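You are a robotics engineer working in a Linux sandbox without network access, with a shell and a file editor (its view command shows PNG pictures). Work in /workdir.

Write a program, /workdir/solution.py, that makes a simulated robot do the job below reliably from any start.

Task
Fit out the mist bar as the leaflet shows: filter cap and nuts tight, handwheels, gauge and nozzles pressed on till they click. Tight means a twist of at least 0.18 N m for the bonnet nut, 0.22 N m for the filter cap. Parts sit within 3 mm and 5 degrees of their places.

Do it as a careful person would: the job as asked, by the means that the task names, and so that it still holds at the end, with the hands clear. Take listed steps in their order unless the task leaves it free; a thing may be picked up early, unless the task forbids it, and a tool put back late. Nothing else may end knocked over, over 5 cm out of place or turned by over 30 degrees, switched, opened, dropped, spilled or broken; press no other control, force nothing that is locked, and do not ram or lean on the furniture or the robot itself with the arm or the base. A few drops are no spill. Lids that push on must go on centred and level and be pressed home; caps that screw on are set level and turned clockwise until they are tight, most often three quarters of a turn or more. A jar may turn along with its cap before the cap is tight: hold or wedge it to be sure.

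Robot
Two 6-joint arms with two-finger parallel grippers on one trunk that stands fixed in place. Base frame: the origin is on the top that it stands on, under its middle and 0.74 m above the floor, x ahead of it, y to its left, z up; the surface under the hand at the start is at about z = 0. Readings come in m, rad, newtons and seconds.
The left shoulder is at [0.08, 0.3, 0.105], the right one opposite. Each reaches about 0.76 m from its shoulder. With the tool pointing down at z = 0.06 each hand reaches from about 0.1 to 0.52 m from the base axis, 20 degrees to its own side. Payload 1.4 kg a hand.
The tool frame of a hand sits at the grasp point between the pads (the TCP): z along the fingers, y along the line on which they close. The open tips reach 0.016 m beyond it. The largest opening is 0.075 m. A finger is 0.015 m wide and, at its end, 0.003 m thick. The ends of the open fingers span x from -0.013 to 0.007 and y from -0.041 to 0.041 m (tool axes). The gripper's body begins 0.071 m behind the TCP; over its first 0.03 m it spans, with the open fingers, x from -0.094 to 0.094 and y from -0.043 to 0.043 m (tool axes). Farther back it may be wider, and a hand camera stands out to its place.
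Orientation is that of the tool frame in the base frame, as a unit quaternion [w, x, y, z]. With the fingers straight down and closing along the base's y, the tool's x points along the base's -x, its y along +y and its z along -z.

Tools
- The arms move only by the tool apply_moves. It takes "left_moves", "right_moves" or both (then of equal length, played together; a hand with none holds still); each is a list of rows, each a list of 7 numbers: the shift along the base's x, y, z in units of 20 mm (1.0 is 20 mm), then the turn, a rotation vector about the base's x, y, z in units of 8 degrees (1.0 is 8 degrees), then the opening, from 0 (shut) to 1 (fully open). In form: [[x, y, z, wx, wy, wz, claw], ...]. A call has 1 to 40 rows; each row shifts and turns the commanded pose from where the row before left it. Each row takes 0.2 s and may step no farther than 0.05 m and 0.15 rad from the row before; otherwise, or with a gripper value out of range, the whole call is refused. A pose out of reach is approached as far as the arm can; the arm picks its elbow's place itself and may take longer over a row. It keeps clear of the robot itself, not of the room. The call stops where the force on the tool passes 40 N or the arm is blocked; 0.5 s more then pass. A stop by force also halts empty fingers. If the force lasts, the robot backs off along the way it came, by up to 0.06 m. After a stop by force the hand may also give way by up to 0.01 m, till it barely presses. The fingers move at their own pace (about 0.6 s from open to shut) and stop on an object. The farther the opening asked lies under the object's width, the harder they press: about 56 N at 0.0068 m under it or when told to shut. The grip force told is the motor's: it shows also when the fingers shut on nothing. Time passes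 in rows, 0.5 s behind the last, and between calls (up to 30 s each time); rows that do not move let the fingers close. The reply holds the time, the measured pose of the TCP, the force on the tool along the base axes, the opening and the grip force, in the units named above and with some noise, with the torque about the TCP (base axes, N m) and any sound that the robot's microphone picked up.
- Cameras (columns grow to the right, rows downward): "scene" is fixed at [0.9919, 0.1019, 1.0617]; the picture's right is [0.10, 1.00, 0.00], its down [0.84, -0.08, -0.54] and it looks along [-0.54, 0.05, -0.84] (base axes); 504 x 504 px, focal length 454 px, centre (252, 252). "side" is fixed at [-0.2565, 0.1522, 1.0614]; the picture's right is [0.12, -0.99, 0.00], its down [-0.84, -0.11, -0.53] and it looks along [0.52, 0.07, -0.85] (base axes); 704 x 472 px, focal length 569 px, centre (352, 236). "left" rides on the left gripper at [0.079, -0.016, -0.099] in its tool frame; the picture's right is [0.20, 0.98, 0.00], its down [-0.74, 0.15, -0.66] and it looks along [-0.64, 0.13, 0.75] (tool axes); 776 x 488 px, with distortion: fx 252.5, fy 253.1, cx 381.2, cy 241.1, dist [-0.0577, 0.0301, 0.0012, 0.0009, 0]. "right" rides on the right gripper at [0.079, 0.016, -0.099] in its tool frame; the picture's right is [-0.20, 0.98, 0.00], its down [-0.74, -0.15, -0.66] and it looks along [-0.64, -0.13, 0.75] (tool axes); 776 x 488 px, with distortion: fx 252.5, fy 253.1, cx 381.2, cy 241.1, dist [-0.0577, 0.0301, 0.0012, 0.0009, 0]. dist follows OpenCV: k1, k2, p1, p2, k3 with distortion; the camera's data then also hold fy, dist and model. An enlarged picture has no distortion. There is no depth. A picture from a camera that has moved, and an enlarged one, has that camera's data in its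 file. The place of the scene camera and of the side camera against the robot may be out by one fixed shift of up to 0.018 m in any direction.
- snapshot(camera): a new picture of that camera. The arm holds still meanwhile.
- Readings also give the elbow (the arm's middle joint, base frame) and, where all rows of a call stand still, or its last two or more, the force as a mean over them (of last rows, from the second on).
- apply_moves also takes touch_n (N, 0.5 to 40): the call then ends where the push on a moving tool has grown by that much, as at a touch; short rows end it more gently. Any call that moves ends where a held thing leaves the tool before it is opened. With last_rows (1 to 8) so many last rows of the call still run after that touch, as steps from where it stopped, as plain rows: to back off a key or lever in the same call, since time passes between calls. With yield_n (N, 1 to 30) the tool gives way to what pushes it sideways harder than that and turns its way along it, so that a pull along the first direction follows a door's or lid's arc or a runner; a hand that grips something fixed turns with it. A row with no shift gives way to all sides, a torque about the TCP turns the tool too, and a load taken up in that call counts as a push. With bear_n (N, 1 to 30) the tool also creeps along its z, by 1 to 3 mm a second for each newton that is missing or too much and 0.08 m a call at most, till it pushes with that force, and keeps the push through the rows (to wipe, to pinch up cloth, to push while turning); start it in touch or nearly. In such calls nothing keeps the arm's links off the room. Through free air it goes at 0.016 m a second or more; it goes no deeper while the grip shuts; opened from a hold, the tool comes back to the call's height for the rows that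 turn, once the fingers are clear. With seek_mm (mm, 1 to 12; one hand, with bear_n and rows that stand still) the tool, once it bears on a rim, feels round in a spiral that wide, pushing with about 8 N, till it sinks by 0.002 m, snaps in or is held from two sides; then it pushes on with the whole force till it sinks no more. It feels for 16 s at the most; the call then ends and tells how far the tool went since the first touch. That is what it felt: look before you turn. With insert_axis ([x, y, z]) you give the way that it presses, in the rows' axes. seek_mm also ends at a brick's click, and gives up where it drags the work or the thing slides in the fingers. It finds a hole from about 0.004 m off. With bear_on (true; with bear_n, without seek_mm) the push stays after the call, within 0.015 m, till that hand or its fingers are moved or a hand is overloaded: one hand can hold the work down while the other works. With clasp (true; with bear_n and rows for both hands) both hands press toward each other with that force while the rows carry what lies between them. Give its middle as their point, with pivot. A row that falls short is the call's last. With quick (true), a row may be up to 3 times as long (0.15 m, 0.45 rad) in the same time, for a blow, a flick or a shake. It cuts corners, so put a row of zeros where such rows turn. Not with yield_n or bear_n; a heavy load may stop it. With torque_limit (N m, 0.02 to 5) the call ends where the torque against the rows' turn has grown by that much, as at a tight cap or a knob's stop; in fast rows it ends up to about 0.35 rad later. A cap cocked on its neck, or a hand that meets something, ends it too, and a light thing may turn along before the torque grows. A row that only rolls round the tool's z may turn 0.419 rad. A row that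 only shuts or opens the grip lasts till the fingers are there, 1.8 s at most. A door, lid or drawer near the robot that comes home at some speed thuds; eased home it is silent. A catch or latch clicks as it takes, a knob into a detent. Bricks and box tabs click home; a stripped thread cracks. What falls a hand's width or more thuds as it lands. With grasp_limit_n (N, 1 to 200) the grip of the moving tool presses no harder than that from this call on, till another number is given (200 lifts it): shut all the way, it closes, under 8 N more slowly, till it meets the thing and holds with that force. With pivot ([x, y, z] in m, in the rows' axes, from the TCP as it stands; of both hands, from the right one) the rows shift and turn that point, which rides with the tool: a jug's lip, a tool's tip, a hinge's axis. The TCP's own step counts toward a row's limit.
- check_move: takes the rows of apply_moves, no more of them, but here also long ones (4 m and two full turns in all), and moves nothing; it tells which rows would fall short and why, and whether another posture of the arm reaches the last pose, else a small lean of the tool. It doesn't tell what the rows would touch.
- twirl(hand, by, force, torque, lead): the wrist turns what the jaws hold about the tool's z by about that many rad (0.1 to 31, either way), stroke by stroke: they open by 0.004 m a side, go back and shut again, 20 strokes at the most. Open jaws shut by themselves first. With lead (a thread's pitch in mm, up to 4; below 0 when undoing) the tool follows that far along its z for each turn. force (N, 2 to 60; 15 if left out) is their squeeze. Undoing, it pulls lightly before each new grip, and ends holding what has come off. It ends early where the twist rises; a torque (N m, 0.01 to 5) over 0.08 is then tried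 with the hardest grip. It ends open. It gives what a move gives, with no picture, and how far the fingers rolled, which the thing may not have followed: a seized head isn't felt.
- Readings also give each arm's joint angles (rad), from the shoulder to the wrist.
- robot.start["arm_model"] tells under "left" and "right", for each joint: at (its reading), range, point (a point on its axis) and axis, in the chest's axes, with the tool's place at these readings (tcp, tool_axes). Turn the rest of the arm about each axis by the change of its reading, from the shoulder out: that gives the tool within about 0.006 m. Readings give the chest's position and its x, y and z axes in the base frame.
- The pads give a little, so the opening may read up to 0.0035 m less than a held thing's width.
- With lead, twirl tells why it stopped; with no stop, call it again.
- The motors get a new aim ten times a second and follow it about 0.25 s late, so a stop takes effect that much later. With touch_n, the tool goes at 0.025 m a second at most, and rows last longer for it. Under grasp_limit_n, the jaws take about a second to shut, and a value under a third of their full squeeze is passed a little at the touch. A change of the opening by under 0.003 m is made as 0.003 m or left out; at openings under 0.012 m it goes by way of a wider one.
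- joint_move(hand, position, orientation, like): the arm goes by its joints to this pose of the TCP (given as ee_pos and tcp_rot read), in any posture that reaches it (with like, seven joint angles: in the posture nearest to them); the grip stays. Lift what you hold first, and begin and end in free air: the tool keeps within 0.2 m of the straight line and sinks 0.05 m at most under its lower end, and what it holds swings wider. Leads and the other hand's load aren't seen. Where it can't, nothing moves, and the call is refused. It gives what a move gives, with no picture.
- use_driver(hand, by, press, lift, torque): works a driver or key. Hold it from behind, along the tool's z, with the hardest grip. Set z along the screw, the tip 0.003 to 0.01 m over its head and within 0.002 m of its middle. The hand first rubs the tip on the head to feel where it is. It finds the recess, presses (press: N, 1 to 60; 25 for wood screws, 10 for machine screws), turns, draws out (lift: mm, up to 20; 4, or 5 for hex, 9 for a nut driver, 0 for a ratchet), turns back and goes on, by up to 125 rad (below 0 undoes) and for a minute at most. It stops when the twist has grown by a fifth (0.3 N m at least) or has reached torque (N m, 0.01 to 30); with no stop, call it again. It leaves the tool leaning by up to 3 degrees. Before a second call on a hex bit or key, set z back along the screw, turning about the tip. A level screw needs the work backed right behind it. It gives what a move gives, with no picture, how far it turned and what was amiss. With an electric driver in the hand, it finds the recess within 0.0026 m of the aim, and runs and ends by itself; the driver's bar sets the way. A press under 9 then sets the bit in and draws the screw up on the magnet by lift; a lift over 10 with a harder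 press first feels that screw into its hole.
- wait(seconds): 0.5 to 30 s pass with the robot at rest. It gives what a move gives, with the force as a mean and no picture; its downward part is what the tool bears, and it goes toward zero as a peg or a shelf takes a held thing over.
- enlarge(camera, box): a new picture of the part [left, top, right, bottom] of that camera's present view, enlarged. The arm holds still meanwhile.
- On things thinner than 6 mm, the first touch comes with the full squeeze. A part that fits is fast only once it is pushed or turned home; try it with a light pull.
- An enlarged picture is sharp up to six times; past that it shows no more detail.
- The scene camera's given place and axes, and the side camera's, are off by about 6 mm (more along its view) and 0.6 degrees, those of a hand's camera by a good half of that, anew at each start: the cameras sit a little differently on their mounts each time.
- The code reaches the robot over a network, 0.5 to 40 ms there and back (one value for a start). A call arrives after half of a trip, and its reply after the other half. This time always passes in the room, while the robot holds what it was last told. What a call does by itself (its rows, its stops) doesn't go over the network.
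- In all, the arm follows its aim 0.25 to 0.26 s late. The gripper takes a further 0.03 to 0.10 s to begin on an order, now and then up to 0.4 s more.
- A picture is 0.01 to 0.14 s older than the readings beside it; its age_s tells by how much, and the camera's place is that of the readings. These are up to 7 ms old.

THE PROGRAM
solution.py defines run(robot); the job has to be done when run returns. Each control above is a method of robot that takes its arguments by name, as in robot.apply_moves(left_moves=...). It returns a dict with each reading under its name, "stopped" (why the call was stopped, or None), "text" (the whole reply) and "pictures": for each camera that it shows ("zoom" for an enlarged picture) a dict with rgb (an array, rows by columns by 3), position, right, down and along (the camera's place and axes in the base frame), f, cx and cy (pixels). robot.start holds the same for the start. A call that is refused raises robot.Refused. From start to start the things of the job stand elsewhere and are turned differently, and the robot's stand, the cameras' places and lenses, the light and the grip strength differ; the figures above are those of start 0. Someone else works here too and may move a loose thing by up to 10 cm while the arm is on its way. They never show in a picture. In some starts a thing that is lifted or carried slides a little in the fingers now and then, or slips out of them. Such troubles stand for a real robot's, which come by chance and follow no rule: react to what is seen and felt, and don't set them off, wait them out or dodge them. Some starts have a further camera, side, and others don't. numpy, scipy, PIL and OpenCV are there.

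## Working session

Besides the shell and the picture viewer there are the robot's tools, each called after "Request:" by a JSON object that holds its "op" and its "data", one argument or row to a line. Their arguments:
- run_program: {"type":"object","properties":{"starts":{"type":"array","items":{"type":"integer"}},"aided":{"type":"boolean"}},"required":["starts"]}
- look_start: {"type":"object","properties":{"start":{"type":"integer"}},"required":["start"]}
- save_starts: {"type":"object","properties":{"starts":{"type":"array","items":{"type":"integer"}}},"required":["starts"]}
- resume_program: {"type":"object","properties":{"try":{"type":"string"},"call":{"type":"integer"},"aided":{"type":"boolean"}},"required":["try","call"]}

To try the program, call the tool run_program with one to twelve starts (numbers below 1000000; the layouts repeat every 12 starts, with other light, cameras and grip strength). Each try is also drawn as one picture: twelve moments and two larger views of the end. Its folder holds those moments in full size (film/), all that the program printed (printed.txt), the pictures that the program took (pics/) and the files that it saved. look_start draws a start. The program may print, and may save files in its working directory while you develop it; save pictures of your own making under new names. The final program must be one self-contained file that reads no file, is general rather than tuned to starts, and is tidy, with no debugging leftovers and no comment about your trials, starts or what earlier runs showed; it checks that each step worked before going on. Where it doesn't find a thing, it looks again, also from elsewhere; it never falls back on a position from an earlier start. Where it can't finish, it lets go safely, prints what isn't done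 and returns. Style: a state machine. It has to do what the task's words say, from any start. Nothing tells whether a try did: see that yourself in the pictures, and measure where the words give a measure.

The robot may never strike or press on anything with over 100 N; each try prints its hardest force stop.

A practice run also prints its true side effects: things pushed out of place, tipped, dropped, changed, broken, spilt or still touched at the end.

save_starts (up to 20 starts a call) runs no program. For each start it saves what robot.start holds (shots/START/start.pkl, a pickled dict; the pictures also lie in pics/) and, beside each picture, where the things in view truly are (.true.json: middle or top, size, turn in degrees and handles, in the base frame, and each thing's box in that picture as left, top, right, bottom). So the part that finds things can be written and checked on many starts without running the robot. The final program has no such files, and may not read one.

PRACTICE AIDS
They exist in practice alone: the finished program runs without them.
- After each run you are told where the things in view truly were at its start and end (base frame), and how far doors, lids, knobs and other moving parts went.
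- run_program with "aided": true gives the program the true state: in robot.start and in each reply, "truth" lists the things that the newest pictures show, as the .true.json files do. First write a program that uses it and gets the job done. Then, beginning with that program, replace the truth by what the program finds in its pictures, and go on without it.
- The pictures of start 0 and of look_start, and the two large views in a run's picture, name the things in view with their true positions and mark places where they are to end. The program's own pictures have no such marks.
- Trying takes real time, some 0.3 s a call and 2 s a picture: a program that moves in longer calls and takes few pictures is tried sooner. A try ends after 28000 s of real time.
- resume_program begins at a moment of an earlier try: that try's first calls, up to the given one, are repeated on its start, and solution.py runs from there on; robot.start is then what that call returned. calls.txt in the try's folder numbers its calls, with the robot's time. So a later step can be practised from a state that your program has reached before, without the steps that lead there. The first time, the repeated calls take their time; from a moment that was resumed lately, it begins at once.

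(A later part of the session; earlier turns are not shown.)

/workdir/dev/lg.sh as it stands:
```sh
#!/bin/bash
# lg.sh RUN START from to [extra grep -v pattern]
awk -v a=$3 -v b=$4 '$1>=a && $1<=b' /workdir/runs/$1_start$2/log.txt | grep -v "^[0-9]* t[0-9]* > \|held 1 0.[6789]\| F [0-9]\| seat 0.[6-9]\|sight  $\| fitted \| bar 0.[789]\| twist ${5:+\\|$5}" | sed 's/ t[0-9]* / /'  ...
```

```bash
cd /workdir && cat src/h_find.py
```

```text
# ---------------------------------------------------------------- what is where

CELLS = np.array(list(itertools.product(np.arange(-0.6, 0.72, 0.025), np.arange(-0.37, 0.31, 0.025), [0.01])))


class Thing:
    """A loose thing, where it was last seen, and how far off that may be."""

    def __init__(self, kind, pose, sightings=0):
        self.kind, self.solids, self.pose = kind, kind.solids, pose
        self.blur, self.sightings, self.absences = 0.01, sightings, 0
        self.level = self.middle[2]

    @property
    def middle(self):
        return carry(self.pose, self.kind.middle)

    @property
    def lying(self):
        return abs(self.pose[2, 2]) < 0.7

    def righted(self):
        """Its pose, tilted about its middle to the nearest of the ways in which it rests on a level top."""
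        axis = self.pose[:3, 2]
        rest = min(self.kind.rests, key=lambda rest: abs(rest[2, 2] - axis[2]))
        turn = turn_onto(axis, np.r_[axis[:2] / (norm(axis[:2]) + 1e-9) * rest[0, 2], rest[2, 2]])
        return frame(turn, self.middle) @ shifted(self.pose, -self.middle)


class Scene:
    """The arms, the bar with what has been fitted to it, and the loose things."""

    def __init__(self, robot):
        self.calibration = Calibration()
        self.arms = [Arm(robot, side, self.calibration) for side in SIDES]
        self.loose, self.fitted, self.astray = [], [], set()
        self.unseen = np.ones(len(CELLS))
        self.floor = 0.1

    @property
    def bar(self):
        return self.calibration.bar()

    def all_of(self, kind):
        return [thing for thing in self.loose if thing.kind is kind]

    def other(self, arm):
        return self.arms[arm is self.arms[0]]

    def look(self, arm, points=None, margin=0.01, closest=6, slip=None):
        """A picture from a hand. `slip` is how far the arm's readings are known to be off in this posture."""
        view = arm.look(points, margin, closest)
        view.other_joints = self.other(arm).joints
        if slip is not None:
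            view.pose, view.slip = inverse(slip) @ view.pose, slip
        return view

    def robot_in(self, view):
        """The robot's own bodies as they stood when a picture was taken."""
        arm, other = view.arm, self.other(view.arm)
        tool = view.pose @ inverse(arm.camera_in_tool())
        bodies = [Body(fingers(view.gap) + PALM, tool), Body(STAND, np.eye(4))]
        for side, joints in ((arm.side, arm.true(view.reading)), (other.side, view.other_joints)):
            links = link_poses(side, joints)
            bodies += [Body(ARM_FOOT, frame(None, shoulder(side) * [1, 1, 0]))] + [Body(solids, links[i]) for i, solids in LIMBS]
        bodies.append(Body(fingers(OPEN) + PALM + WRIST, links[-1]))
        return bodies + ([Body(arm.held.solids, tool @ arm.held.in_tool)] if arm.held else [])

    def fixed(self, bar):
        return [Body(BAR + HOSE + WALL, bar)] + [Body(thing.solids, bar @ thing.pose) for thing in self.fitted]

    def see_fingers(self, view):
        """Learns the camera's mount from the fingers in a picture."""
        arm = view.arm
        return self.calibration.learn(view, fingers(view.gap), lambda state: view.pose @ inverse(arm.camera_in_tool(state)),
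                                      [Body(PALM, view.pose @ inverse(arm.camera_in_tool()))], doubt_of(0.3 * MM, 0.25 * DEG))

    def spot_bar(self, views):
        """Finds the bar by its row of coloured sockets."""
        best, found = 0.0, None
        for view in views:
            backdrop = Backdrop(view, self.robot_in(view))
            blue, orange = ([view.on_level(pixel, 0.045)[0] for pixel, _, _ in backdrop.spots(HUES.index(hue), 2.5 * MM)]
                            for hue in ("blue", "orange"))
            for a, b, end in itertools.product(blue, orange, (0, 3)):
                if abs(norm(a - b) - 0.07) < 0.018:
                    along = (b - a) * (1 if end == 0 else -1)
                    pose = frame(rot_z(math.atan2(along[1], along[0])), a * [1, 1, 0]) @ inverse(at_mm(*NOZZLES_AT[end][0]))
                    pose = backdrop.slide(BAR_SKIN, pose, 0.015, 5 * DEG, (0.07, 0.03, 0))
                    (gain,), (agree,), (seen,) = backdrop.rate(BAR_SKIN, pose[None])
                    if agree > 0.3 and seen > 0.5 and gain * agree > best:
                        best, found = gain * agree, pose
        if found is not None:
            self.calibration.state[:3] = *found[:2, 3], math.atan2(found[1, 0], found[0, 0])
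        return found is not None

    def see_bar(self, view):
        """Learns from the bar in a picture, and shifts the view so that it agrees with the bar's pose."""
        def seen(state):
            return view.pose @ inverse(view.arm.camera(view.reading, state)) @ self.calibration.bar(state)

        def guess(pose, reach):
            return pose if reach < 6 * MM else Backdrop(view, others).slide(BAR_SKIN, pose, 3 * reach, 4 * DEG, (0.05, 0.03, 0))

        view.pose = view.arm.camera(view.reading)
        others = self.robot_in(view) + self.fixed(self.bar)[1:] + [Body(HOSE, self.bar)] + self.loose
        noise = doubt_about(view.pose, self.bar, 0.5 * MM, 0.17 * DEG) + doubt_of(0.3 * MM, 0.08 * DEG)
        fit = self.calibration.learn(view, BAR, seen, others, noise, guess)
        view.pose = view.arm.camera(view.reading) if fit is None else self.bar @ inverse(fit.pose) @ view.pose
        view.slip = view.arm.camera(view.reading) @ inverse(view.pose)
        slopes = self.calibration.slopes(seen)[3:]
        view.waver = 0.002 + (fit is None) * 0.002 + math.sqrt(np.trace(slopes @ self.calibration.doubt @ slopes.T))
        return fit

    def gap_to_props(self, kind, pose):
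        """How far a part is from the bar and the other things on which it may lean."""
        props = [Body(BAR + HOSE, self.bar)] + [thing for thing in self.loose if thing.kind in FIXTURES]
        return clearance(placed(pose, part_balls(kind)), [obstacle for prop in props for obstacle in obstacles_of(prop)])

    def measure(self, view, thing, others):
        """Fits a resting thing to a view: as lying level or, where it may lean on something and that fits better, as tilted.
        One picture tells little about its distance, so it is slid along the line of sight to what it rests on."""
        kind, sight = thing.kind, thing.middle - view.pose[:3, 3]
        down, reach = sight / max(-sight[2], 0.5 * norm(sight)), 2 * MM + 3 * norm(sight) / view.f
        if kind in FIXTURES:
            doubt = doubt_of([0.01, 0.01, MM], np.array([0.3, 0.3, 6]) * DEG)
        else:
            doubt = doubt_of([5 * MM, 5 * MM, (1.6 if norm(sight) < 0.25 else 0.8) * MM], np.array([0.4, 0.4, 10 if thing.lying else 0.4]) * DEG)
        level = shifted(thing.righted(), down * (thing.middle[2] - thing.level))
        fit = Fit(view, Body(thing.solids, level), others, doubt, reach, thing.righted())
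        askew = angle_between(level[:3, 2], thing.pose[:3, 2]) > 5 * DEG
        if kind in PARTS and (askew or thing.lying and self.gap_to_props(kind, thing.pose) < 3 * MM):
            leaning = Fit(view, thing, others, doubt_of(np.array([5, 5, 4]) * MM, np.array([8, 8, 10]) * DEG), reach)
            if leaning.match > fit.match + 0.07:
                fit, lowest = leaning, carry(leaning.pose, kind.skin.points)[:, 2].min()
                fit.pose = shifted(fit.pose, down * lowest * (lowest < 9 * MM))
        sound = fit.match > 0.4 and fit.points > 6
        if sound:
            thing.pose, thing.blur = fit.pose, blur_at(view, thing)
        return fit.match * sound

    def find_again(self, view, thing):
        """Measures a thing from near, about where it is expected, level or else propped up. Tells whether it is there."""
        kind, before = thing.kind, (thing.pose, thing.blur)
        others = self.robot_in(view) + self.fixed(self.bar) + self.beside(thing)
        backdrop, best = Backdrop(view, others), (0.95, *before)

        def propped():
            middle = frame(None, carry(before[0], kind.middle))
            poses = [middle @ frame(rot_vec(tilt * rot_z(spin)[0])) @ inverse(middle) @ before[0] for tilt in (0.2, 0.4) for spin in SPINS[::4]]
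            poses = np.array([backdrop.slide(kind.skin, pose, 0.01, 0, kind.middle) for pose in poses])
            return poses[np.argmax(backdrop.rate(kind.skin, poses)[0])]

        for reach in (0, 0.012, None):
            thing.pose = propped() if reach is None else backdrop.slide(kind.skin, before[0], reach, 6 * DEG * thing.lying * (reach > 0), kind.middle)
            match = self.measure(view, thing, others) and self.measure(view, thing, others)
            _, (agree,), (seen,) = backdrop.rate(kind.skin, thing.pose[None])
            note('again', kind.name, reach, match, agree, (thing.pose - before[0])[:3, 3] * 1e3)  #D
            score = (max(match, 0.3) + agree - 0.25 * (reach is None)) * (seen > 0.3)
            best = max(best, (score, thing.pose, thing.blur), key=lambda found: found[0])
            if best[0] > (1.3 if reach == 0 else 1.1):
                break
        _, thing.pose, thing.blur = best
        thing.sightings += best[0] > 0.95
        return best[0] > 0.95

    def miss(self, place, reach=0.13):
        """Notes that something may lie unseen near a place."""
        self.unseen[np.linalg.norm(carry(self.bar, CELLS)[:, :2] - place[:2], axis=1) < reach] = 4

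    def see_seat(self, view, seat):
        """Shifts a view so that it agrees with the post of a seat and with what stands on it. Tells whether that worked."""
        def here(pose):
            return norm(pose[:2, 3] - seat.pose[:2, 3]) < 5 * MM and pose[2, 2] > 0.9

        solids = [solid for solid in BAR if isinstance(solid, Lathe) and here(solid.pose)]
        others = [Body([solid for solid in BAR + HOSE + WALL if solid not in solids], self.bar)] + self.robot_in(view) + self.loose
        others += [Body(thing.solids, self.bar @ thing.pose) for thing in self.fitted if not here(thing.pose)]
        solids += [thing.solids[0].moved(thing.pose) for thing in self.fitted if here(thing.pose)]
        mouth = self.bar @ shifted(seat.pose, (seat.entry - seat.home) * UP)
        fit = Fit(view, Body(solids, self.bar), others, doubt_about(mouth, self.bar, 1.2 * MM, 0.3 * DEG), 4 * MM)
        note('seat', round(fit.match, 2), round(fit.points), (carry(inverse(mouth) @ fit.pose @ inverse(self.bar), mouth[:3, 3])) * 1e3)  #D
        shot(view, 'seat', [Body(solids, fit.pose)], others)  #D
        if fit.match > 0.35 and fit.points > 15:
            view.pose = self.bar @ inverse(fit.pose) @ view.pose
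            view.slip = view.arm.camera(view.reading) @ inverse(view.pose)
        return fit.match > 0.35 and fit.points > 15

    def see_held(self, view, slant):
        """Fits the held part, which may be out of line with the pads by about a slant, to a view. Tells whether that worked."""
        arm, held = view.arm, view.arm.held
        tool = view.pose @ inverse(arm.camera_in_tool())
        others = self.robot_in(view)[:-1] + self.fixed(self.bar) + self.loose
        pose, pinch = tool @ held.in_tool, tool @ frame(None, (0, 0, 0.009))
        fits = [Fit(view, Body(held.solids, pose), others, doubt_about(pinch, pose, np.array([1.5, 0.5, 1.5]) * MM, np.array([1, 4, 1]) * DEG), 3 * MM)]
        if fits[0].match < 0.6:
            doubt = doubt_about(pinch, pose, np.array([6, 0.7, 6]) * MM, [slant, 14 * DEG, slant])
            fits += [Fit(view, Body(held.solids, pose), others, doubt, 4 * MM, guess) for guess in Backdrop(view, others).likely(held.kind.skin, pose, doubt)]
        fit = max(fits, key=lambda fit: (fit.match + 0.06 * (fit is fits[0])) * fit.points ** 0.3)
        note('held', fits.index(fit) + 1, round(fit.match, 2), round(fit.points), step_between(held.in_tool, inverse(tool) @ fit.pose) * 1e3)  #D
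        shot(view, 'held', [Body(held.solids, fit.pose)], others)  #D
        if fit.match > 0.45 and fit.points > 15:
            held.in_tool = inverse(tool) @ fit.pose
        return fit.match > 0.45 and fit.points > 15

    def see_fitted(self, view, thing):
        """Measures a part that has been let go on its seat. Tells whether it is there."""
        others = self.robot_in(view) + self.fixed(self.bar)
        fits = []
        for higher in (0, 6 * MM, 0.014):
            body = Body(thing.solids, shifted(thing.pose, higher * UP))
            fits.append(Fit(view, body, others, doubt_of(np.array([0.6, 0.6, 4]) * MM, (1 + 500 * higher) * DEG), 4 * MM))
            note('fitted', higher, fits[-1].match, fits[-1].points, step_between(thing.pose, fits[-1].pose) * 1e3)  #D
            if fits[-1].match > 0.7:
                break
        fit = max(fits, key=lambda fit: fit.match * fit.points ** 0.3)
        shot(view, 'fitted', [Body(thing.solids, fit.pose)], others)  #D
        if fit.match > 0.45 and fit.points > 12:
            thing.pose = fit.pose
        return thing.pose is fit.pose

    def notice(self, view, groups=(FIXTURES, PARTS), sure=None):
        """Follows up the known loose things in a picture, but for one that is sure, and looks for new ones."""
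        fixed = self.robot_in(view) + self.fixed(self.bar)
        backdrop = Backdrop(view, fixed)
        for kinds in groups:
            known = [thing for thing in self.loose if thing.kind in kinds]
            for thing in sorted(known, key=lambda thing: norm(thing.middle - view.pose[:3, 3])):
                if thing is sure or self.follow_up(backdrop, thing, fixed):
                    backdrop.add(thing, thing.kind)
                else:
                    self.loose.remove(thing)
                    self.miss(thing.middle, 0.13 * (thing.sightings > 1))
            for hue in dict.fromkeys(kind.hue for kind in kinds):
                self.discover(backdrop, [kind for kind in kinds if kind.hue == hue], fixed)
        for twins in itertools.combinations(list(self.loose), 2):
            if twins[0].kind is twins[1].kind and norm(twins[0].middle - twins[1].middle) < 8 * MM and set(twins) <= set(self.loose):
                self.loose.remove(twins[twins[1] is not sure])
        for rack, ring in itertools.product(self.all_of(SMALL_RACK), self.all_of(RING)):
            if carry(inverse(rack.pose), ring.middle)[0] < 0 and ring.pose[2, 3] > 0.9 * PEG_STEP:
                rack.pose = rack.pose @ frame(rot_z(math.pi))
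        if PARTS in groups:
            self.cover(backdrop)

    def cover(self, backdrop):
        """Notes which places of the table a picture has shown."""
        view, cells = backdrop.view, carry(self.bar, CELLS)
        sight = sight_of(view, cells, view.zoom)
        pixels = np.where(sight[:, None] > 0, view.project(cells)[0], 0).astype(int) // backdrop.GRAIN
        bare = backdrop.paint[pixels[:, 1], pixels[:, 0]] == PAINT["table"]
        near = np.linalg.norm(cells - view.pose[:3, 3], axis=1) < backdrop.far[pixels[:, 1], pixels[:, 0]] + 0.03
        self.unseen *= 1 - sight * np.where(bare, 0.9, np.where(near, 0.7, 0.15))
        view.open_cells = (sight > 0) & bare

    def beside(self, thing):
        return [other for other in self.loose if other is not thing and norm(other.middle - thing.middle) < other.kind.reach + thing.kind.reach + 0.08]

    def follow_up(self, backdrop, thing, fixed):
        """Tells whether a thing may still be where it was, and takes its pose from this picture if that is the better one."""
        view, kind = backdrop.view, thing.kind
        blur = blur_at(view, thing)
        _, (agree,), (seen,) = backdrop.rate(kind.skin, thing.pose[None])
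        if seen < 0.45 or blur > 0.008:
            return True
        pose = thing.pose
        if agree < 0.8:
            pose = backdrop.slide(kind.skin, pose, 1.5 * (thing.blur + blur), 5 * DEG * (thing.lying or kind in FIXTURES), kind.middle)
            agree = backdrop.rate(kind.skin, pose[None])[1][0]
        if agree < (0.6 if kind in FIXTURES else 0.25):
            proven = thing.sightings > 1
            return seen < 0.7 or blur > max((2.5 - proven) * thing.blur, 0.004) or proven and agree > (0.2 if kind in FIXTURES else -0.1)
        thing.sightings += 1
        if blur < 1.1 * thing.blur and seen > 0.6:
            before, thing.pose = thing.pose, pose
            if not self.measure(view, thing, fixed + self.beside(thing)):
                thing.pose = before
        return True

    def discover(self, backdrop, kinds, fixed):
        """Tries the kinds of one hue on each spot of that hue that nothing known explains."""
        view, tried = backdrop.view, []
        for _ in range(12):
            spots = [spot for spot in backdrop.spots(kinds[0].hue, 0.3 * min(kind.spot for kind in kinds))
                     if all(norm(spot[0] - pixel) > 4 for pixel in tried) and on_top(self.bar, spot[2])]
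            if not spots:
                return
            pixel, size, place = max(spots, key=lambda spot: spot[1])
            tried.append(pixel)
            guesses = [self.guess(backdrop, kind, rest, level, pixel) for kind in kinds if 0.3 < size / kind.spot < 7
                       for rest, level in self.ways_to_rest(kind, place)]
            for _, thing in sorted(filter(None, guesses), key=lambda guess: -guess[0])[:2]:
                if self.measure(view, thing, fixed + self.beside(thing)) and self.admit(thing):
                    backdrop.add(thing, thing.kind)
                    break

    def level_at(self, place):
        """The height of the table, the plate or the rack under a place."""
        tops = obstacles_of(Body(BAR[:1], self.bar)) + [obstacles_of(rack)[0] for rack in self.loose if rack.kind in RACKS]
        return max([2 * top.half[2] for top in tops if top.distance(np.array([[*place[:2], top.pose[2, 3]]]))[0] < 0], default=0.0)

    def ways_to_rest(self, kind, place):
        """The rests and levels in which a kind is looked for near a place: the unusual ones only if one has gone astray."""
        ways = [(kind.rests[0], PEG_STEP * (kind is RING))]
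        if kind in self.astray or kind in (BLUE, ORANGE):
            ways += [(rest, level) for rest in kind.rests for level in {0.0, self.level_at(place)}][kind is not RING:]
        return ways

    def admit(self, thing):
        """Takes in a new thing unless it would be inside another; of two that clash, the one seen better stays."""
        def depth_in(body):
            points = carry(thing.pose, thing.kind.skin.points[::3])
            return -min(obstacle.distance(points).min() for obstacle in obstacles_of(body))

        if max(map(depth_in, self.fixed(self.bar))) > 4 * MM + thing.blur:
            return False
        leaflets = [Body(EASEL, leaflet.pose) for leaflet in self.all_of(LEAFLET)]
        if thing.kind in PARTS and any(under(easel, thing.middle) for easel in leaflets):
            return False
        clashes = [other for other in self.beside(thing) if (other.kind in PARTS) == (thing.kind in PARTS) and (
            depth_in(other) > 3 * MM or norm(other.middle - thing.middle) < 0.7 * min(other.kind.reach, thing.kind.reach))]
        if any(other.blur * (1.2 if other.kind is thing.kind else 0.6) < thing.blur for other in clashes):
            return any(other.kind is thing.kind for other in clashes)
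        self.loose = [other for other in self.loose if other not in clashes] + [thing]
        if thing.kind is LEAFLET:
            self.loose = [other for other in self.loose if other is thing or not under(Body(EASEL, thing.pose), other.middle)]
        return True

    def guess(self, backdrop, kind, rest, level, pixel):
        """The pose in which a kind, resting in one way, best explains a spot, if that is a likely one."""
        view, skin = backdrop.view, kind.skin
        round_ = isinstance(kind, PartKind) and abs(rest[2, 2]) > 0.7
        poses = frames(turns(2, np.arange(0, 360, 360 if round_ else 15) * DEG), [0, 0, level]) @ rest
        keys = np.flatnonzero(LIKENESS[skin.paint, kind.hue] > 0)
        keys = keys[np.linspace(0, len(keys) - 1, 60 if round_ else 16).astype(int)]
        points = skin.points[keys] @ np.swapaxes(poses[:, :3, :3], 1, 2) + poses[:, None, :3, 3]
        shifts = view.on_level(np.tile(pixel, (points[..., 0].size, 1)), points[..., 2].ravel()) - points.reshape(-1, 3)
        poses = frames(np.eye(3), shifts) @ poses.repeat(len(keys), 0)
        pose = poses[np.argmax(backdrop.rate(skin, poses)[0])]
        pose = backdrop.slide(skin, pose, 0.3 * kind.reach, 0 if round_ else 8 * DEG, kind.middle)
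        (gain,), (agree,), (seen,) = backdrop.rate(skin, pose[None])
        thing = Thing(kind, pose)
        if agree < 0.5 or seen < 0.55 or gain < 0.25 * backdrop.area(skin, pose) or blur_at(view, thing) > 0.008:
            return None
        if level not in (0, PEG_STEP) and abs(level - self.level_at(thing.middle)) > 2 * MM:
            return None
        return gain * agree * (1 if rest is kind.rests[0] else 0.85), thing


def on_top(bar, place):
    x, y, _ = carry(inverse(bar), place)
    return -0.7 < x < 0.8 and -0.42 < y < 0.33 and place[2] < 0.03


def under(body, place):
    return obstacles_of(body)[0].distance(place[None])[0] < 0


def blur_at(view, thing):
    """How far off a thing's place may be when it is taken from this view."""
    toward = view.pose[:3, 3] - thing.middle
    return 0.4 * MM + norm(toward) * (0.5 * view.waver + 0.001 + 0.7 / view.f) / max(unit(toward)[2], 0.2) ** 0.7


def sight_of(view, cells, zoom=1.0):
    """How well (0 to 1) a view shows each of some places on the table."""
    pixels, depth = view.project(cells)
    toward = view.pose[:3, 3] - cells
    return (view.shows(pixels, 20) & (depth > 0.03)) * np.clip(toward[:, 2] / (toward ** 2).sum(1) * zoom ** 0.7 / 2.2, 0, 1) ** 2


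def past_fingers(view, points):
    """Which points a whole picture from the hand shows above or beside the fingers."""
    pixels, depth = view.project(points)
    across, down = np.abs(pixels[:, 0] / view.width - 0.5), pixels[:, 1] / view.height
    return view.shows(pixels, 20) & (depth > 0.03) & ((down < 0.4) | (across > 0.3))
```

```bash
cd /workdir && cat src/j_grasp.py src/k_survey.py
```

```text
# ---------------------------------------------------------------- grasps

PAD = np.array([(6.5, 15.5), (-6.5, 15.5), (-29.6, -12.6), (6.5, -12.6)]) * MM
CORNER, TIP = np.array([6.5, 0, 15.5]) * MM, np.array([0, 0, 15.5]) * MM
SPINS = np.arange(36) * 10 * DEG
RISE = 0.035
RING_WALL, RING_MIDDLE, RING_OPENING = 4.6 * MM, 25.4 * MM, 8 * MM


class Grasps:
    """The ways to hold a kind: its pose in the tool, the width and the point at which it is pinched, the tool's
    tilt against its axis, and a cost."""

    def __init__(self, kind):
        found = self.by_wall() if kind is RING else self.by_side(kind)
        self.in_tool, self.width, self.pinch, self.tilt, self.cost = map(np.array, zip(*found))

    @staticmethod
    def by_wall():
        """The ring keeps round when its wall is pinched between the corners of the pads."""
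        for tilt, side in itertools.product(np.r_[0:30:10, 30:76:3] * DEG, (1, -1)):
            rot = rot_y(math.pi + tilt)
            centre = CORNER + [0, side * RING_MIDDLE, 0] - rot @ [max(0.012 * (tilt - 45 * DEG), -6.5 * MM), 0, 0.5 * MM]
            yield frame(rot, centre), RING_WALL, (0, -side * RING_MIDDLE, 3 * MM), tilt, min((tilt / DEG - 45) ** 2 / 100, 6)

    @staticmethod
    def by_side(kind):
        """Grasps across a round stretch; they cost more as the touch gets shorter."""
        own, edges = obstacles_of(Body(kind.solids, np.eye(4))), np.roll(PAD, -1, 0) - PAD
        for radius, low, high in kind.holds:
            wider = [drum for drum in own if drum.half[0] > radius + 1.5 * MM]
            heights = np.linspace(low + 2 * MM, high, 3 + int((high - low) / 0.012))
            for tilt, height, depth in itertools.product(np.arange(-180, 180, 7.5) * DEG, heights, (0.008, 0.011, 0.0125)):
                in_tool = frame(rot_y(math.pi + tilt), (0, 0, depth)) @ frame(None, (0, 0, -height))
                lines = carry(in_tool, [[(x, 0, z) for z in np.arange(low + 0.25 * MM, high, 0.5 * MM)] for x in (-2 * MM, 0, 2 * MM)])
                inward = (lines[..., None, 2] - PAD[:, 1]) * edges[:, 0] - (lines[..., None, 0] - PAD[:, 0]) * edges[:, 1]
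                touch = (inward > 0).all(-1).sum(1).min() * 0.5 * MM
                hand = placed(inverse(in_tool), hand_balls("left", 2 * radius))
                if touch >= min(7 * MM, 0.7 * (high - low)) and clearance(hand, wider) > 2 * MM < clearance(hand[2 * len(FINGER_BALLS):], own):
                    yield in_tool, 2 * radius, height * UP, tilt, 3 * (1 - min(touch / min(0.018, high - low), 1)) + 0.4 * (depth > 0.01) + 1.5 * (depth > 0.012)

    def only(self, in_tool):
        """The one grasp that the hand has on a part."""
        twin = copy.copy(self)
        twin.in_tool, twin.pinch, twin.tilt = in_tool[None], np.zeros((1, 3)), np.arccos(-in_tool[2:3, 2].clip(-1, 1))
        return twin

    def tools(self, skew):
        """The tool's pose against the part for each grasp and spin. With a skew the fingers come at a slant, and
        turn the part into line as they close."""
        pinch = frames(np.eye(3), self.pinch)
        slants = frames(turns(0, np.where(self.pinch[:, 1] > 0, -skew, skew)), np.zeros(3))
        return frames(turns(2, SPINS), np.zeros(3)) @ (pinch @ slants @ np.linalg.inv(self.in_tool @ pinch))[:, None]


grasps_of = functools.cache(Grasps)


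def shortfall(value, least, enough):
    """A cost of 0 for a value that is enough, rising to 1 at the least, and endless below that."""
    return np.where(value < least, np.inf, (np.maximum(enough - value, 0) / (enough - least)) ** 2)


def levelled(pose):
    """The same pose of a turned part, spun so that its y is level."""
    across = np.cross(UP, pose[:3, 2]) if abs(pose[2, 2]) < 0.95 else np.cross(pose[:3, 2], [1, 0, 0])
    return frame(np.c_[np.cross(unit(across), pose[:3, 2]), unit(across), pose[:3, 2]], pose[:3, 3])


def tool_costs(room, tools, opening, rise, wanted=True, touching=False, closing=0.0):
    """What it costs to bring the hand straight down to each of some poses: endless where it can't be done.
    Where the fingertips are meant to touch, only the rest of the hand has to be clear. A fingertip may stand
    on the table if it lifts off as the fingers close by so much."""
    costs, hand = np.full(tools.shape[:-2], np.inf), hand_balls(room.side, opening)
    index = np.nonzero((tools[..., 2, 2] < -0.1) & wanted)
    (low, inside), (high, above) = (room.arm.solve(room.arm.raised(tools[index], by)) for by in (0, rise))
    cost = 3 * shortfall(np.minimum(inside, above + 0.01), 0.03, 0.15)
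    for tool, weight in room.arm.failures:
        cost += weight * np.exp(-np.linalg.norm((tools[index] - tool)[:, :3] * [1, 1, 1, 15], axis=(1, 2)) ** 2 / 0.3)
    live = np.flatnonzero(np.isfinite(cost))
    tips = hand[:, 2] > -0.008
    heights = tools[index][live, 2, :3] @ hand[:, :3].T + tools[index][live, 2, 3:] - hand[:, 3]
    lowest = heights[:, tips].min(1) + touching
    cost[live] += 3 * (lowest < 0) + 1.5 * shortfall(lowest + np.abs(tools[index][live, 2, 1]) * np.broadcast_to(closing, costs.shape)[index][live] / 2, 0, 3 * MM)
    cost[live] += 2 * shortfall(heights[:, ~tips].min(1), 2.5 * MM, 8 * MM)
    for joints in (low, high):
        live = np.flatnonzero(np.isfinite(cost))
        if len(live) and not touching:
            cost[live] += 4 * shortfall(clearance(placed(tool_pose(room.side, joints[live]), hand[tips]), room.things, 6 * MM), 0.5 * MM, 6 * MM)
        live = np.flatnonzero(np.isfinite(cost))
        if len(live):
            cost[live] += 4 * shortfall(clearance(arm_balls(room.side, joints[live], hand[~tips]), room.things, 0.012), 2.5 * MM, 0.012)
    live = np.flatnonzero(np.isfinite(cost))
    if len(live):
        cost[live] += 4 * shortfall(room.from_robot(low[live], hand[::3]), 0, 0.03)
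    costs[index] = cost
    return costs


class Station:
    """A pose of a part at which an arm takes it or lets it go, and the cost of each grasp and spin there."""

    def __init__(self, room, kind, pose, spare, rise=RISE, wanted=None, skew=0.0):
        self.arm, self.grasps, self.pose, self.skew = room.arm, grasps_of(kind), levelled(pose), skew
        if room.arm.held:
            self.grasps = self.grasps.only(room.arm.held.in_tool)
        self.opening, self.rise = ring_opening(skew) if kind is RING else min(2 * kind.radius + spare, OPEN), rise
        self.tools = self.pose @ self.grasps.tools(skew)
        self.closing = (self.opening - self.grasps.width[:len(self.tools), None]) * (abs(pose[2, 2]) < 0.7 and not room.arm.held)
        self.costs = self.costs_at(room, kind, self.pose, self.tools, self.closing, True if wanted is None else wanted[:, None])
        self.costs += 6 * self.tools[..., 2, 1] ** 2

    def costs_at(self, room, kind, pose, tools, closing, wanted=True):
        if self.skew and kind is not RING:
            room = copy.copy(room)
            room.things = room.things + obstacles_of(Body(kind.solids, pose))
        return tool_costs(room, tools, self.opening, self.rise, wanted, kind is RING, closing)

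    @property
    def best(self):
        return self.costs.min(1)

    def tool(self, grasp):
        return self.tools[grasp, np.argmin(self.costs[grasp])]

    def allows(self, scene, thing, tool, grasp):
        """Tells whether the hand still has room, or nearly, to come down to a pose by a thing."""
        tools = frames(np.eye(3), np.outer([0, 1, 2], MM * UP)) @ tool
        return np.isfinite(self.costs_at(Room(scene, self.arm, [thing]), thing.kind, thing.pose, tools, self.closing[grasp, 0])).any()


def ring_opening(skew):
    """The opening round the ring's wall. At a slant it is such that the lower finger stands on the rack."""
    return 2 * (0.011 - 2.5 * MM * math.cos(skew)) / math.sin(skew) - 6 * MM if skew else RING_OPENING


def sight_costs(room, tools, seat):
    """What it costs that the hand's camera sees the post of a seat from low down, past the held part or past other things."""
    post = carry(room.scene.bar @ seat.pose, (min(seat.entry, 0.06) - 5 * MM - seat.home) * UP)
    way = (tools @ room.arm.camera_in_tool())[..., :3, 3] - post
    out = np.linalg.norm(way[..., :2], axis=-1)
    points = post + way[..., None, :] * np.minimum(np.arange(0.036, 0.12, 0.008) / out[..., None], 1)[..., None]
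    hidden = 0.5 - clearance(np.concatenate([points, np.zeros(points.shape[:-1] + (1,))], -1), room.things, 6 * MM) / 0.012
    slope = np.interp(np.arctan2(way[..., 2], out) / DEG, (20, 45, 66, 78), (4, 0, 0, 8))
    return 4 * np.clip(hidden, 0, 1) + slope * (seat.kind is not RING)


def seat_station(room, seat, wanted=None):
    """The station at a seat. There the tool should stand steeply, see well, and for a thread have room to turn clockwise."""
    lowest = seat.entry + 2 * MM if seat.kind is RING else seat.home
    pose = shifted(room.scene.bar @ seat.pose, (lowest - seat.home) * UP)
    station = Station(room, seat.kind, pose, 0.012 if seat.fixing == "screw" else 0.008, seat.over - lowest + 0.012, wanted)
    station.costs += 2.5 * station.grasps.tilt[:, None] ** 2
    if seat.fixing == "screw":
        ahead = np.cumprod([np.roll(station.costs < 9, step, 1) for step in range(13)], 0)
        station.costs = station.costs + 5 * shortfall((ahead.sum(0) - 1) * SPINS[1], 25 * DEG, 120 * DEG)
    live = np.isfinite(station.costs)
    if live.any() and seat.fixing == "press":
        joints = room.arm.solve(station.tools[live])[0]
        strained = joints + torques_for(room.side, joints, pushing(pose[:3, 3], 24)) / STIFFNESS
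        station.costs[live] += 30 * np.maximum(0.03 - room.arm.inside(strained), 0)
        station.costs += 24 * np.maximum(np.abs(station.grasps.tilt[:, None]) - 45 * DEG, 0)
    if live.any():
        station.costs[live] += sight_costs(room, frame(None, (seat.entry + 5 * MM - lowest) * UP) @ station.tools[live], seat)
    return station


class Move:
    """A part, and the grasp with which one arm takes it from one station to another (a seat, or a place on the table)."""

    def __init__(self, thing, pick, put, seat=None):
        self.thing, self.arm, self.pick, self.put, self.seat = thing, pick.arm, pick, put, seat
        costs = pick.best + put.best + pick.grasps.cost
        self.grasp, self.parallax = np.argmin(costs), np.zeros(3)
        self.cost = costs[self.grasp] + 3 * (thing.sightings == 0)


def pick_station(scene, arm, thing):
    """The station at which a part lies. The fingers open less widely where they are short of room, and come at a
    slant where the arm can't reach otherwise."""
    room, kind = Room(scene, arm, [thing]), thing.kind
    options = [Station(room, kind, thing.pose, 0.013)]
    if (options[0].best < 1).mean() < 0.2 and kind is not RING:
        options.append(Station(room, kind, thing.pose, 0.006))
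        options[-1].costs += 2
    if min(option.best.min() for option in options) > 7 and 0.45 < norm(thing.middle - shoulder(arm.side)) < 0.82:
        skews = (45,) if kind is RING else (12, -12, 24, -24) + (36, -36, 48, -48, 60, -60) * int(kind.height > 3 * kind.radius)
        for skew in skews:
            options.append(Station(room, kind, thing.pose, 0.01 + abs(skew) * 0.7 * MM, skew=skew * DEG))
            options[-1].costs += 3 + abs(skew) / (24 if thing.lying else 12)
    return min(options, key=lambda station: -np.exp(-station.best / 2).sum())


def free_places(scene, thing, rests, chance, count):
    """Poses in which a part could be laid on a clear, well seen bit of the table, the handiest first."""
    cells = carry(scene.bar, CELLS[scene.unseen < 0.3]) * [1, 1, 0]
    room = Room(scene, scene.arms[0], [thing])
    space = clearance(np.c_[cells + [0, 0, 0.015], np.zeros(len(cells))][:, None], room.things + room.robot + room.foot, 0.1) - thing.kind.reach
    out = np.array([np.linalg.norm(cells[:, :2] - shoulder(side)[:2], axis=1) for side in SIDES])
    handy = (space > 0.02) & (np.abs(out - 0.39).min(0) < 0.13) & (out.min(0) > 0.2) & (cells[:, 0] > 0.12)
    costs = 3 * shortfall(space, 0, 0.06) + 3 * np.linalg.norm(cells - thing.middle, axis=1) + chance.uniform(0, 1.5, len(cells))
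    for index in itertools.islice(itertools.cycle(np.flatnonzero(handy)[np.argsort(costs[handy])][:count]), count):
        rest = rests[chance.integers(len(rests))]
        yield frame(rot_z(chance.uniform(-math.pi, math.pi)), cells[index]) @ frame(None, -carry(rest, thing.kind.middle) * [1, 1, 0]) @ rest, costs[index] / 2


def handy_rests(thing):
    """The ways in which a part is laid down on its way: upright, or on its side if it is long or has to be turned over."""
    kind = thing.kind
    return [rest for rest in kind.rests if rest[2, 2] > 0.9 or rest[2, 2] > -0.5 and (thing.pose[2, 2] < -0.5 or kind.height > 5 * kind.radius)]


def picks_of(scene, things):
    """The things and the stations at which they can be taken, the easiest first."""
    picks = [(thing, pick_station(scene, arm, thing)) for thing in things for arm in scene.arms]
    return sorted(((thing, pick) for thing, pick in picks if np.isfinite(pick.best).any()), key=lambda pair: pair[1].best.min())


def relays(scene, thing, pick, puts, chance, later):
    """Moves to places on the table, each with the cost of going on from there, in a later scene, to one of some stations."""
    for pose, cost in free_places(scene, thing, handy_rests(thing), chance, 48):
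        move = Move(thing, pick, Station(Room(scene, pick.arm, [thing]), thing.kind, pose, 0.012, wanted=np.isfinite(pick.best)))
        if np.isfinite(move.cost):
            laid = Thing(thing.kind, pose, 1)
            onward = [Move(laid, Station(Room(later, put.arm, [thing]), thing.kind, pose, 0.013, wanted=np.isfinite(put.best)), put) for put in puts]
            move.cost += cost + 3 + min([next_move.cost for next_move in onward] + [30])
            yield move


def cheapest(moves, enough=11):
    """The first of some moves that is cheap enough, or else the cheapest that can be made."""
    best = None
    for move in moves:
        best = move if move.cost < (best.cost if best else np.inf) else best
        if move.cost < enough:
            break
    return best


def plan_move(scene, seat, chance):
    """The best move that brings a part to a seat, or to a place from which that can be done."""
    on_it = [thing for thing in scene.all_of(seat.kind) if norm((thing.middle - (scene.bar @ seat.pose)[:3, 3])[:2]) < 0.03]
    puts = [seat_station(Room(scene, arm, on_it), seat) for arm in scene.arms]
    puts = [put for put in puts if np.isfinite(put.best).any()]
    picks = picks_of(scene, on_it or scene.all_of(seat.kind)) if puts else []
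    direct = [Move(thing, pick, put, seat) for thing, pick in picks for put in puts if put.arm is pick.arm and not pick.skew]
    return cheapest(itertools.chain(sorted(direct, key=lambda move: move.cost),
                                    *(relays(scene, thing, pick, puts, chance, scene) for thing, pick in picks[:2])))


def effort(scene, thing):
    """What the easiest grasp on a thing costs."""
    return min(((pick.best + pick.grasps.cost).min() for _, pick in picks_of(scene, [thing])), default=np.inf)


def plan_rescue(scene, thing, chance):
    """A move that takes a part out from where the parts on the bar would later hem it in, or None if there is no need."""
    step = next(index for index, seats in enumerate(STEPS) if any(seat.kind is thing.kind for seat in seats))
    later, own = copy.copy(scene), [seat for seat in STEPS[step] if seat.kind is thing.kind]
    later.fitted = [Thing(seat.kind, seat.pose) for seats in STEPS[:step + 1] for seat in seats if seat is not own[0]]
    later.loose = [other for other in scene.loose if other.kind in FIXTURES]
    then = effort(later, thing)
    if then < 12 or then <= effort(scene, thing) + 3:
        return None
    puts = [seat_station(Room(later, arm), own[0]) for arm in scene.arms]
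    return cheapest(move for _, pick in picks_of(scene, [thing]) for move in relays(scene, thing, pick, puts, chance, later))


# ---------------------------------------------------------------- looking round

MARKS = np.array([(x, y, 40) for x, y in VALVES_AT + [FILTER_AT, GAUGE_AT] + [at for at, _ in NOZZLES_AT]]) * MM


class Survey:
    """Looks round: finds the bar, calibrates the arms on it and finds the loose things."""

    def __init__(self, scene):
        self.scene, self.chance = scene, np.random.default_rng(1)

    def find_bar(self):
        scene = self.scene
        for swing in (0, 0.5, -0.5, 1.0, -1.0):
            for arm in scene.arms:
                arm.follow((PARKED + [swing, 0, 0, 0, 0, 0], FAST), rest=3)
            if scene.spot_bar([scene.look(arm) for arm in scene.arms]):
                return True
        return False

    def bar_outlooks(self, room, count, near):
        """Postures that show the bar, from near or from wherever, and differ from one another as much as can be."""
        marks, joints = carry(self.scene.bar, MARKS), room.outlooks(self.chance, 2500)
        views = [room.camera_view(q) for q in joints]
        worth = np.array([(past_fingers(view, marks) * sight_of(view, marks) ** (1 if near else 0.15)).sum() for view in views])
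        joints = joints[np.argsort(-worth)[:max(count, min((8 if near else 60) * count, (worth > 0.6 * worth.max()).sum()))]]
        chosen = [joints[0]]
        while len(chosen) < min(count, len(joints)):
            apart = np.linalg.norm((joints[:, None] - chosen) * [1, 1, 1, 1.5, 1.5, 0.7], axis=-1).min(1)
            chosen.append(joints[np.argmax(apart)])
        ordered = [chosen.pop(0)]
        while chosen:
            ordered.append(chosen.pop(np.argmin([norm(q - ordered[-1]) for q in chosen])))
        return ordered

    def look_at_bar(self, arm):
        """A picture of the bar, enlarged if that is far."""
        return self.scene.look(arm, carry(self.scene.bar, MARKS), 0.06)

    def calibrate(self):
        """Learns each arm's errors from its fingers and from views of the bar."""
        scene, finger_views, bar_views = self.scene, [], []
        arms = sorted(scene.arms, key=lambda arm: norm(shoulder(arm.side) - scene.bar[:3, 3]))
        for arm in arms:
            for joints in self.bar_outlooks(Room(scene, arm), 7, arm is arms[0]):
                if Room(scene, arm).travel(joints, rest=4):
                    bar_views.append(self.look_at_bar(arm))
                    if sum(view.arm is arm for view in finger_views) < 3:
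                        finger_views.append(scene.look(arm, carry(arm.pose, [(0, -0.04, 0.01), (0, 0.04, 0.01), (0, 0, -0.04)])))
                        scene.see_fingers(finger_views[-1])
                    scene.see_bar(bar_views[-1])
            Room(scene, arm).travel(PARKED)
        scene.calibration.loosen()
        for view in finger_views:
            scene.see_fingers(view)
        sound = [view.arm for view in bar_views if scene.see_bar(view)]
        note('bar views', [arm.side[0] for arm in sound], 'of', len(bar_views))  #D
        for groups in ((FIXTURES,), (FIXTURES, PARTS)):
            for view in bar_views:
                scene.see_bar(view)
                scene.notice(view, groups)
        return sound.count(arms[0]) >= 3

    def complete(self):
        """Tells whether all things are known, with those that are fitted."""
        scene = self.scene
        known = [thing.kind for thing in scene.loose if thing.sightings] + [thing.kind for thing in scene.fitted]
        return all(known.count(kind) >= kind.count for kind in FIXTURES + PARTS)

    def wanted(self):
        """The places of the table, and how much each is still worth a look."""
        cells = carry(self.scene.bar, CELLS)
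        out = np.min([np.linalg.norm(cells - shoulder(side), axis=1) for side in SIDES], 0)
        return cells, self.scene.unseen * (out < 0.86)

    def glance(self, arm):
        """Takes in what a hand sees from where it is: the whole picture, then enlarged what that shows poorly."""
        scene = self.scene
        first = wide = scene.look(arm)
        marks = carry(scene.bar, MARKS)
        if past_fingers(wide, marks).mean() > 0.5 and norm(marks.mean(0) - wide.pose[:3, 3]) > 0.45:
            first = self.look_at_bar(arm)
        scene.see_bar(first)
        wide.pose, wide.waver = first.pose, first.waver
        scene.notice(wide)
        cells, _ = self.wanted()
        pixels = wide.project(cells)[0] / [wide.width, wide.height]
        for _ in range(3):
            worth = self.wanted()[1] * wide.open_cells * (sight_of(wide, cells, 2.6) - sight_of(wide, cells))
            index = np.flatnonzero(worth > 0.02)
            gains = (np.abs(pixels[index, None] - pixels[index]).max(-1) < 0.16) @ worth[index]
            if not len(index) or gains.max() < 10:
                break
            view = scene.look(arm, cells[index[np.argmax(gains)]], closest=2.6)
            view.pose, view.waver = first.pose, first.waver
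            scene.notice(view)

    def look_further(self, places=None):
        """Looks at some places, or else at what hasn't been seen well. Tells whether there was a way to do so."""
        scene, options = self.scene, []
        cells, worth = self.wanted() if places is None else (places, np.ones(len(places)))
        for arm in scene.arms:
            room = Room(scene, arm)
            for joints in room.outlooks(self.chance) if not arm.held else ():
                view = room.camera_view(joints)
                options.append(((past_fingers(view, cells) * sight_of(view, cells)) @ worth / (4 + np.abs(joints - arm.joints).max()), arm, joints))
        for _, arm, joints in sorted(options, key=lambda option: -option[0])[:12]:
            if Room(scene, arm).travel(joints, rest=3):
                self.glance(arm)
                for place in () if places is None else places:
                    view = scene.look(arm, place, 0.1)
                    scene.see_bar(view)
                    scene.notice(view)
                return True
        return False
```

```bash
cd /workdir && dev/lg.sh 037 12 1058 1156 "dip \|again\|bar " | cut -c1-125 | head -70
```

```text
1060 seen [-4. 2. -0.8] blur 1.2 arm off [3.5 -2.1 0.1 5.9 -16.9 0.2]
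1061 down [-0.4 -0.5 -0.1 -1.7 2.3 -1.1]
1062 gap 18.5 width 20 force 55.5 [-0. -0. -0. -0. 0.1 0. ]
1067 seat 0.29 41 [0.8 -3.9 -1.6]
1067 sight [-1.6 -1.1 22.5 -4.6 10.1] TRUE [-1.  4.] z[ 63. 143.] yaw -139.0 tilt 1
1067 BAULK
1067 rethink: cost 1.89 9.76
1070 sight [-1.1 0.4 26.9 -4.9 -7.5] TRUE [-2.  2.] z[ 61. 142.] yaw 171.0 tilt 1
1072 sight [0.3 -0.5 17.9 -0.2 -8.9] TRUE [0. 1.] z[ 52. 132.] yaw 171.0 tilt 1
1074 nudged [-0. 0.1 18.1 1.1 -11. ]
1083 dipped [0.4 -0.4 11. -10.1 -10. ] depth 3.45
1094 INSPECT orange nozzle felt True seen True [0.8 -0.7 0.7] [-0.1 0.8] TRUE [1. 2.] z[ 35. 115.] yaw 171.0 tilt 1
1094 FITTED orange nozzle
1094 MOVE orange nozzle [417.3 -16.3 9.3] right tilt 97.5 h [0. 0. 69.1] skew 0 cost 22.8 table [156.4 137.2 7.3]
1097 seen [-7.8 -4.3 2.6] blur 0.944 arm off [9.2 4.5 -5.9 -37.7 41.8 27.4]
1098 down [-1.1 -0.6 -2.6 -3.2 6.4 1. ]
1099 gap 0 width 20 force 43 [2. 2.3 12.2 19.1 -17.4 -1. ]
1099 MISSED
1102 MOVE orange nozzle [408.8 -18.8 9.7] right tilt 97.5 h [0. 0. 65.3] skew 0 cost 25.5 table [112.1 118.5 7.3]
1105 seen [3.6 -0.4 -5.2] blur 1 arm off [-2.3 0. 4.4 21.5 -24.4 1. ]
1105 no move for orange nozzle [array([412.0413, -19.4536,   5.2196])]
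1108 no move for orange nozzle [array([412.0413, -19.4536,   5.2196])]
1110 no move for orange nozzle [array([412.0413, -19.4536,   5.2196])]
1113 no move for orange nozzle [array([412.0413, -19.4536,   5.2196])]
1116 no move for orange nozzle [array([412.0413, -19.4536,   5.2196])]
1120 no move for orange nozzle [array([412.0413, -19.4536,   5.2196])]
1125 no move for orange nozzle [array([412.0413, -19.4536,   5.2196])]
1128 no move for orange nozzle [array([412.0413, -19.4536,   5.2196])]
1130 no move for orange nozzle [array([412.0413, -19.4536,   5.2196])]
1133 no move for orange nozzle [array([412.0413, -19.4536,   5.2196])]
1135 no move for orange nozzle [array([412.0413, -19.4536,   5.2196])]
1138 no move for orange nozzle [array([412.0413, -19.4536,   5.2196])]
1141 no move for orange nozzle [array([412.0413, -19.4536,   5.2196])]
1147 no move for orange nozzle [array([412.0413, -19.4536,   5.2196])]
1151 no move for orange nozzle [array([412.0413, -19.4536,   5.2196])]
1154 no move for orange nozzle [array([412.0413, -19.4536,   5.2196])]
1156 no move for orange nozzle [array([412.0413, -19.4536,   5.2196])]
1156 GIVE UP ['orange nozzle']
1156 MOVE blue nozzle [358.7 -344.2 9.4] right tilt 90 h [0. 0. 65.3] skew 0 cost 13.1 table [224.8 62.9 7.3]
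```

```bash
cd /workdir && dev/lg.sh 037 13 325 455 "dip \|again\|bar \|sight\|held\|nudged\|dipped\|seat \|seen" | cut -c1-125 | head -50
```

```text
337 down [-1.7 0.6 -10.4 7.8 18. 1.4]
338 gap 21.2 width 11.8 force 51.8 [1.1 -0.7 3. -4.4 -6.9 0. ]
338 MISSED
350 down [-1.3 -0.4 -5.6 -1.3 8.1 -3.2]
351 gap 10.9 width 11.8 force 51.9 [0.6 -0. 0.4 -0.3 -3.1 1.3]
353 rethink: cost 3.74 11.7
378 FITTED cartridge
411 NOT THERE
427 MOVE cartridge [51. 168.9 30.4] left tilt -45 h [0. 0. 44.] skew 0 cost 6.07 table [186.4 -66.3 0. ]
433 MOVE cartridge [53. 169.6 27.4] left tilt -37.5 h [0. 0. 44.] skew 0 cost 7 table [186.4 -66.3 0. ]
453 MOVE cartridge [58. 177. 31.4] right tilt -52.5 h [0. 0. 50.5] skew 0 cost 7.98 table [211.4 -66.4 0. ]
453 GIVE UP ['cartridge', 'bonnet nut', 'handwheel']
```

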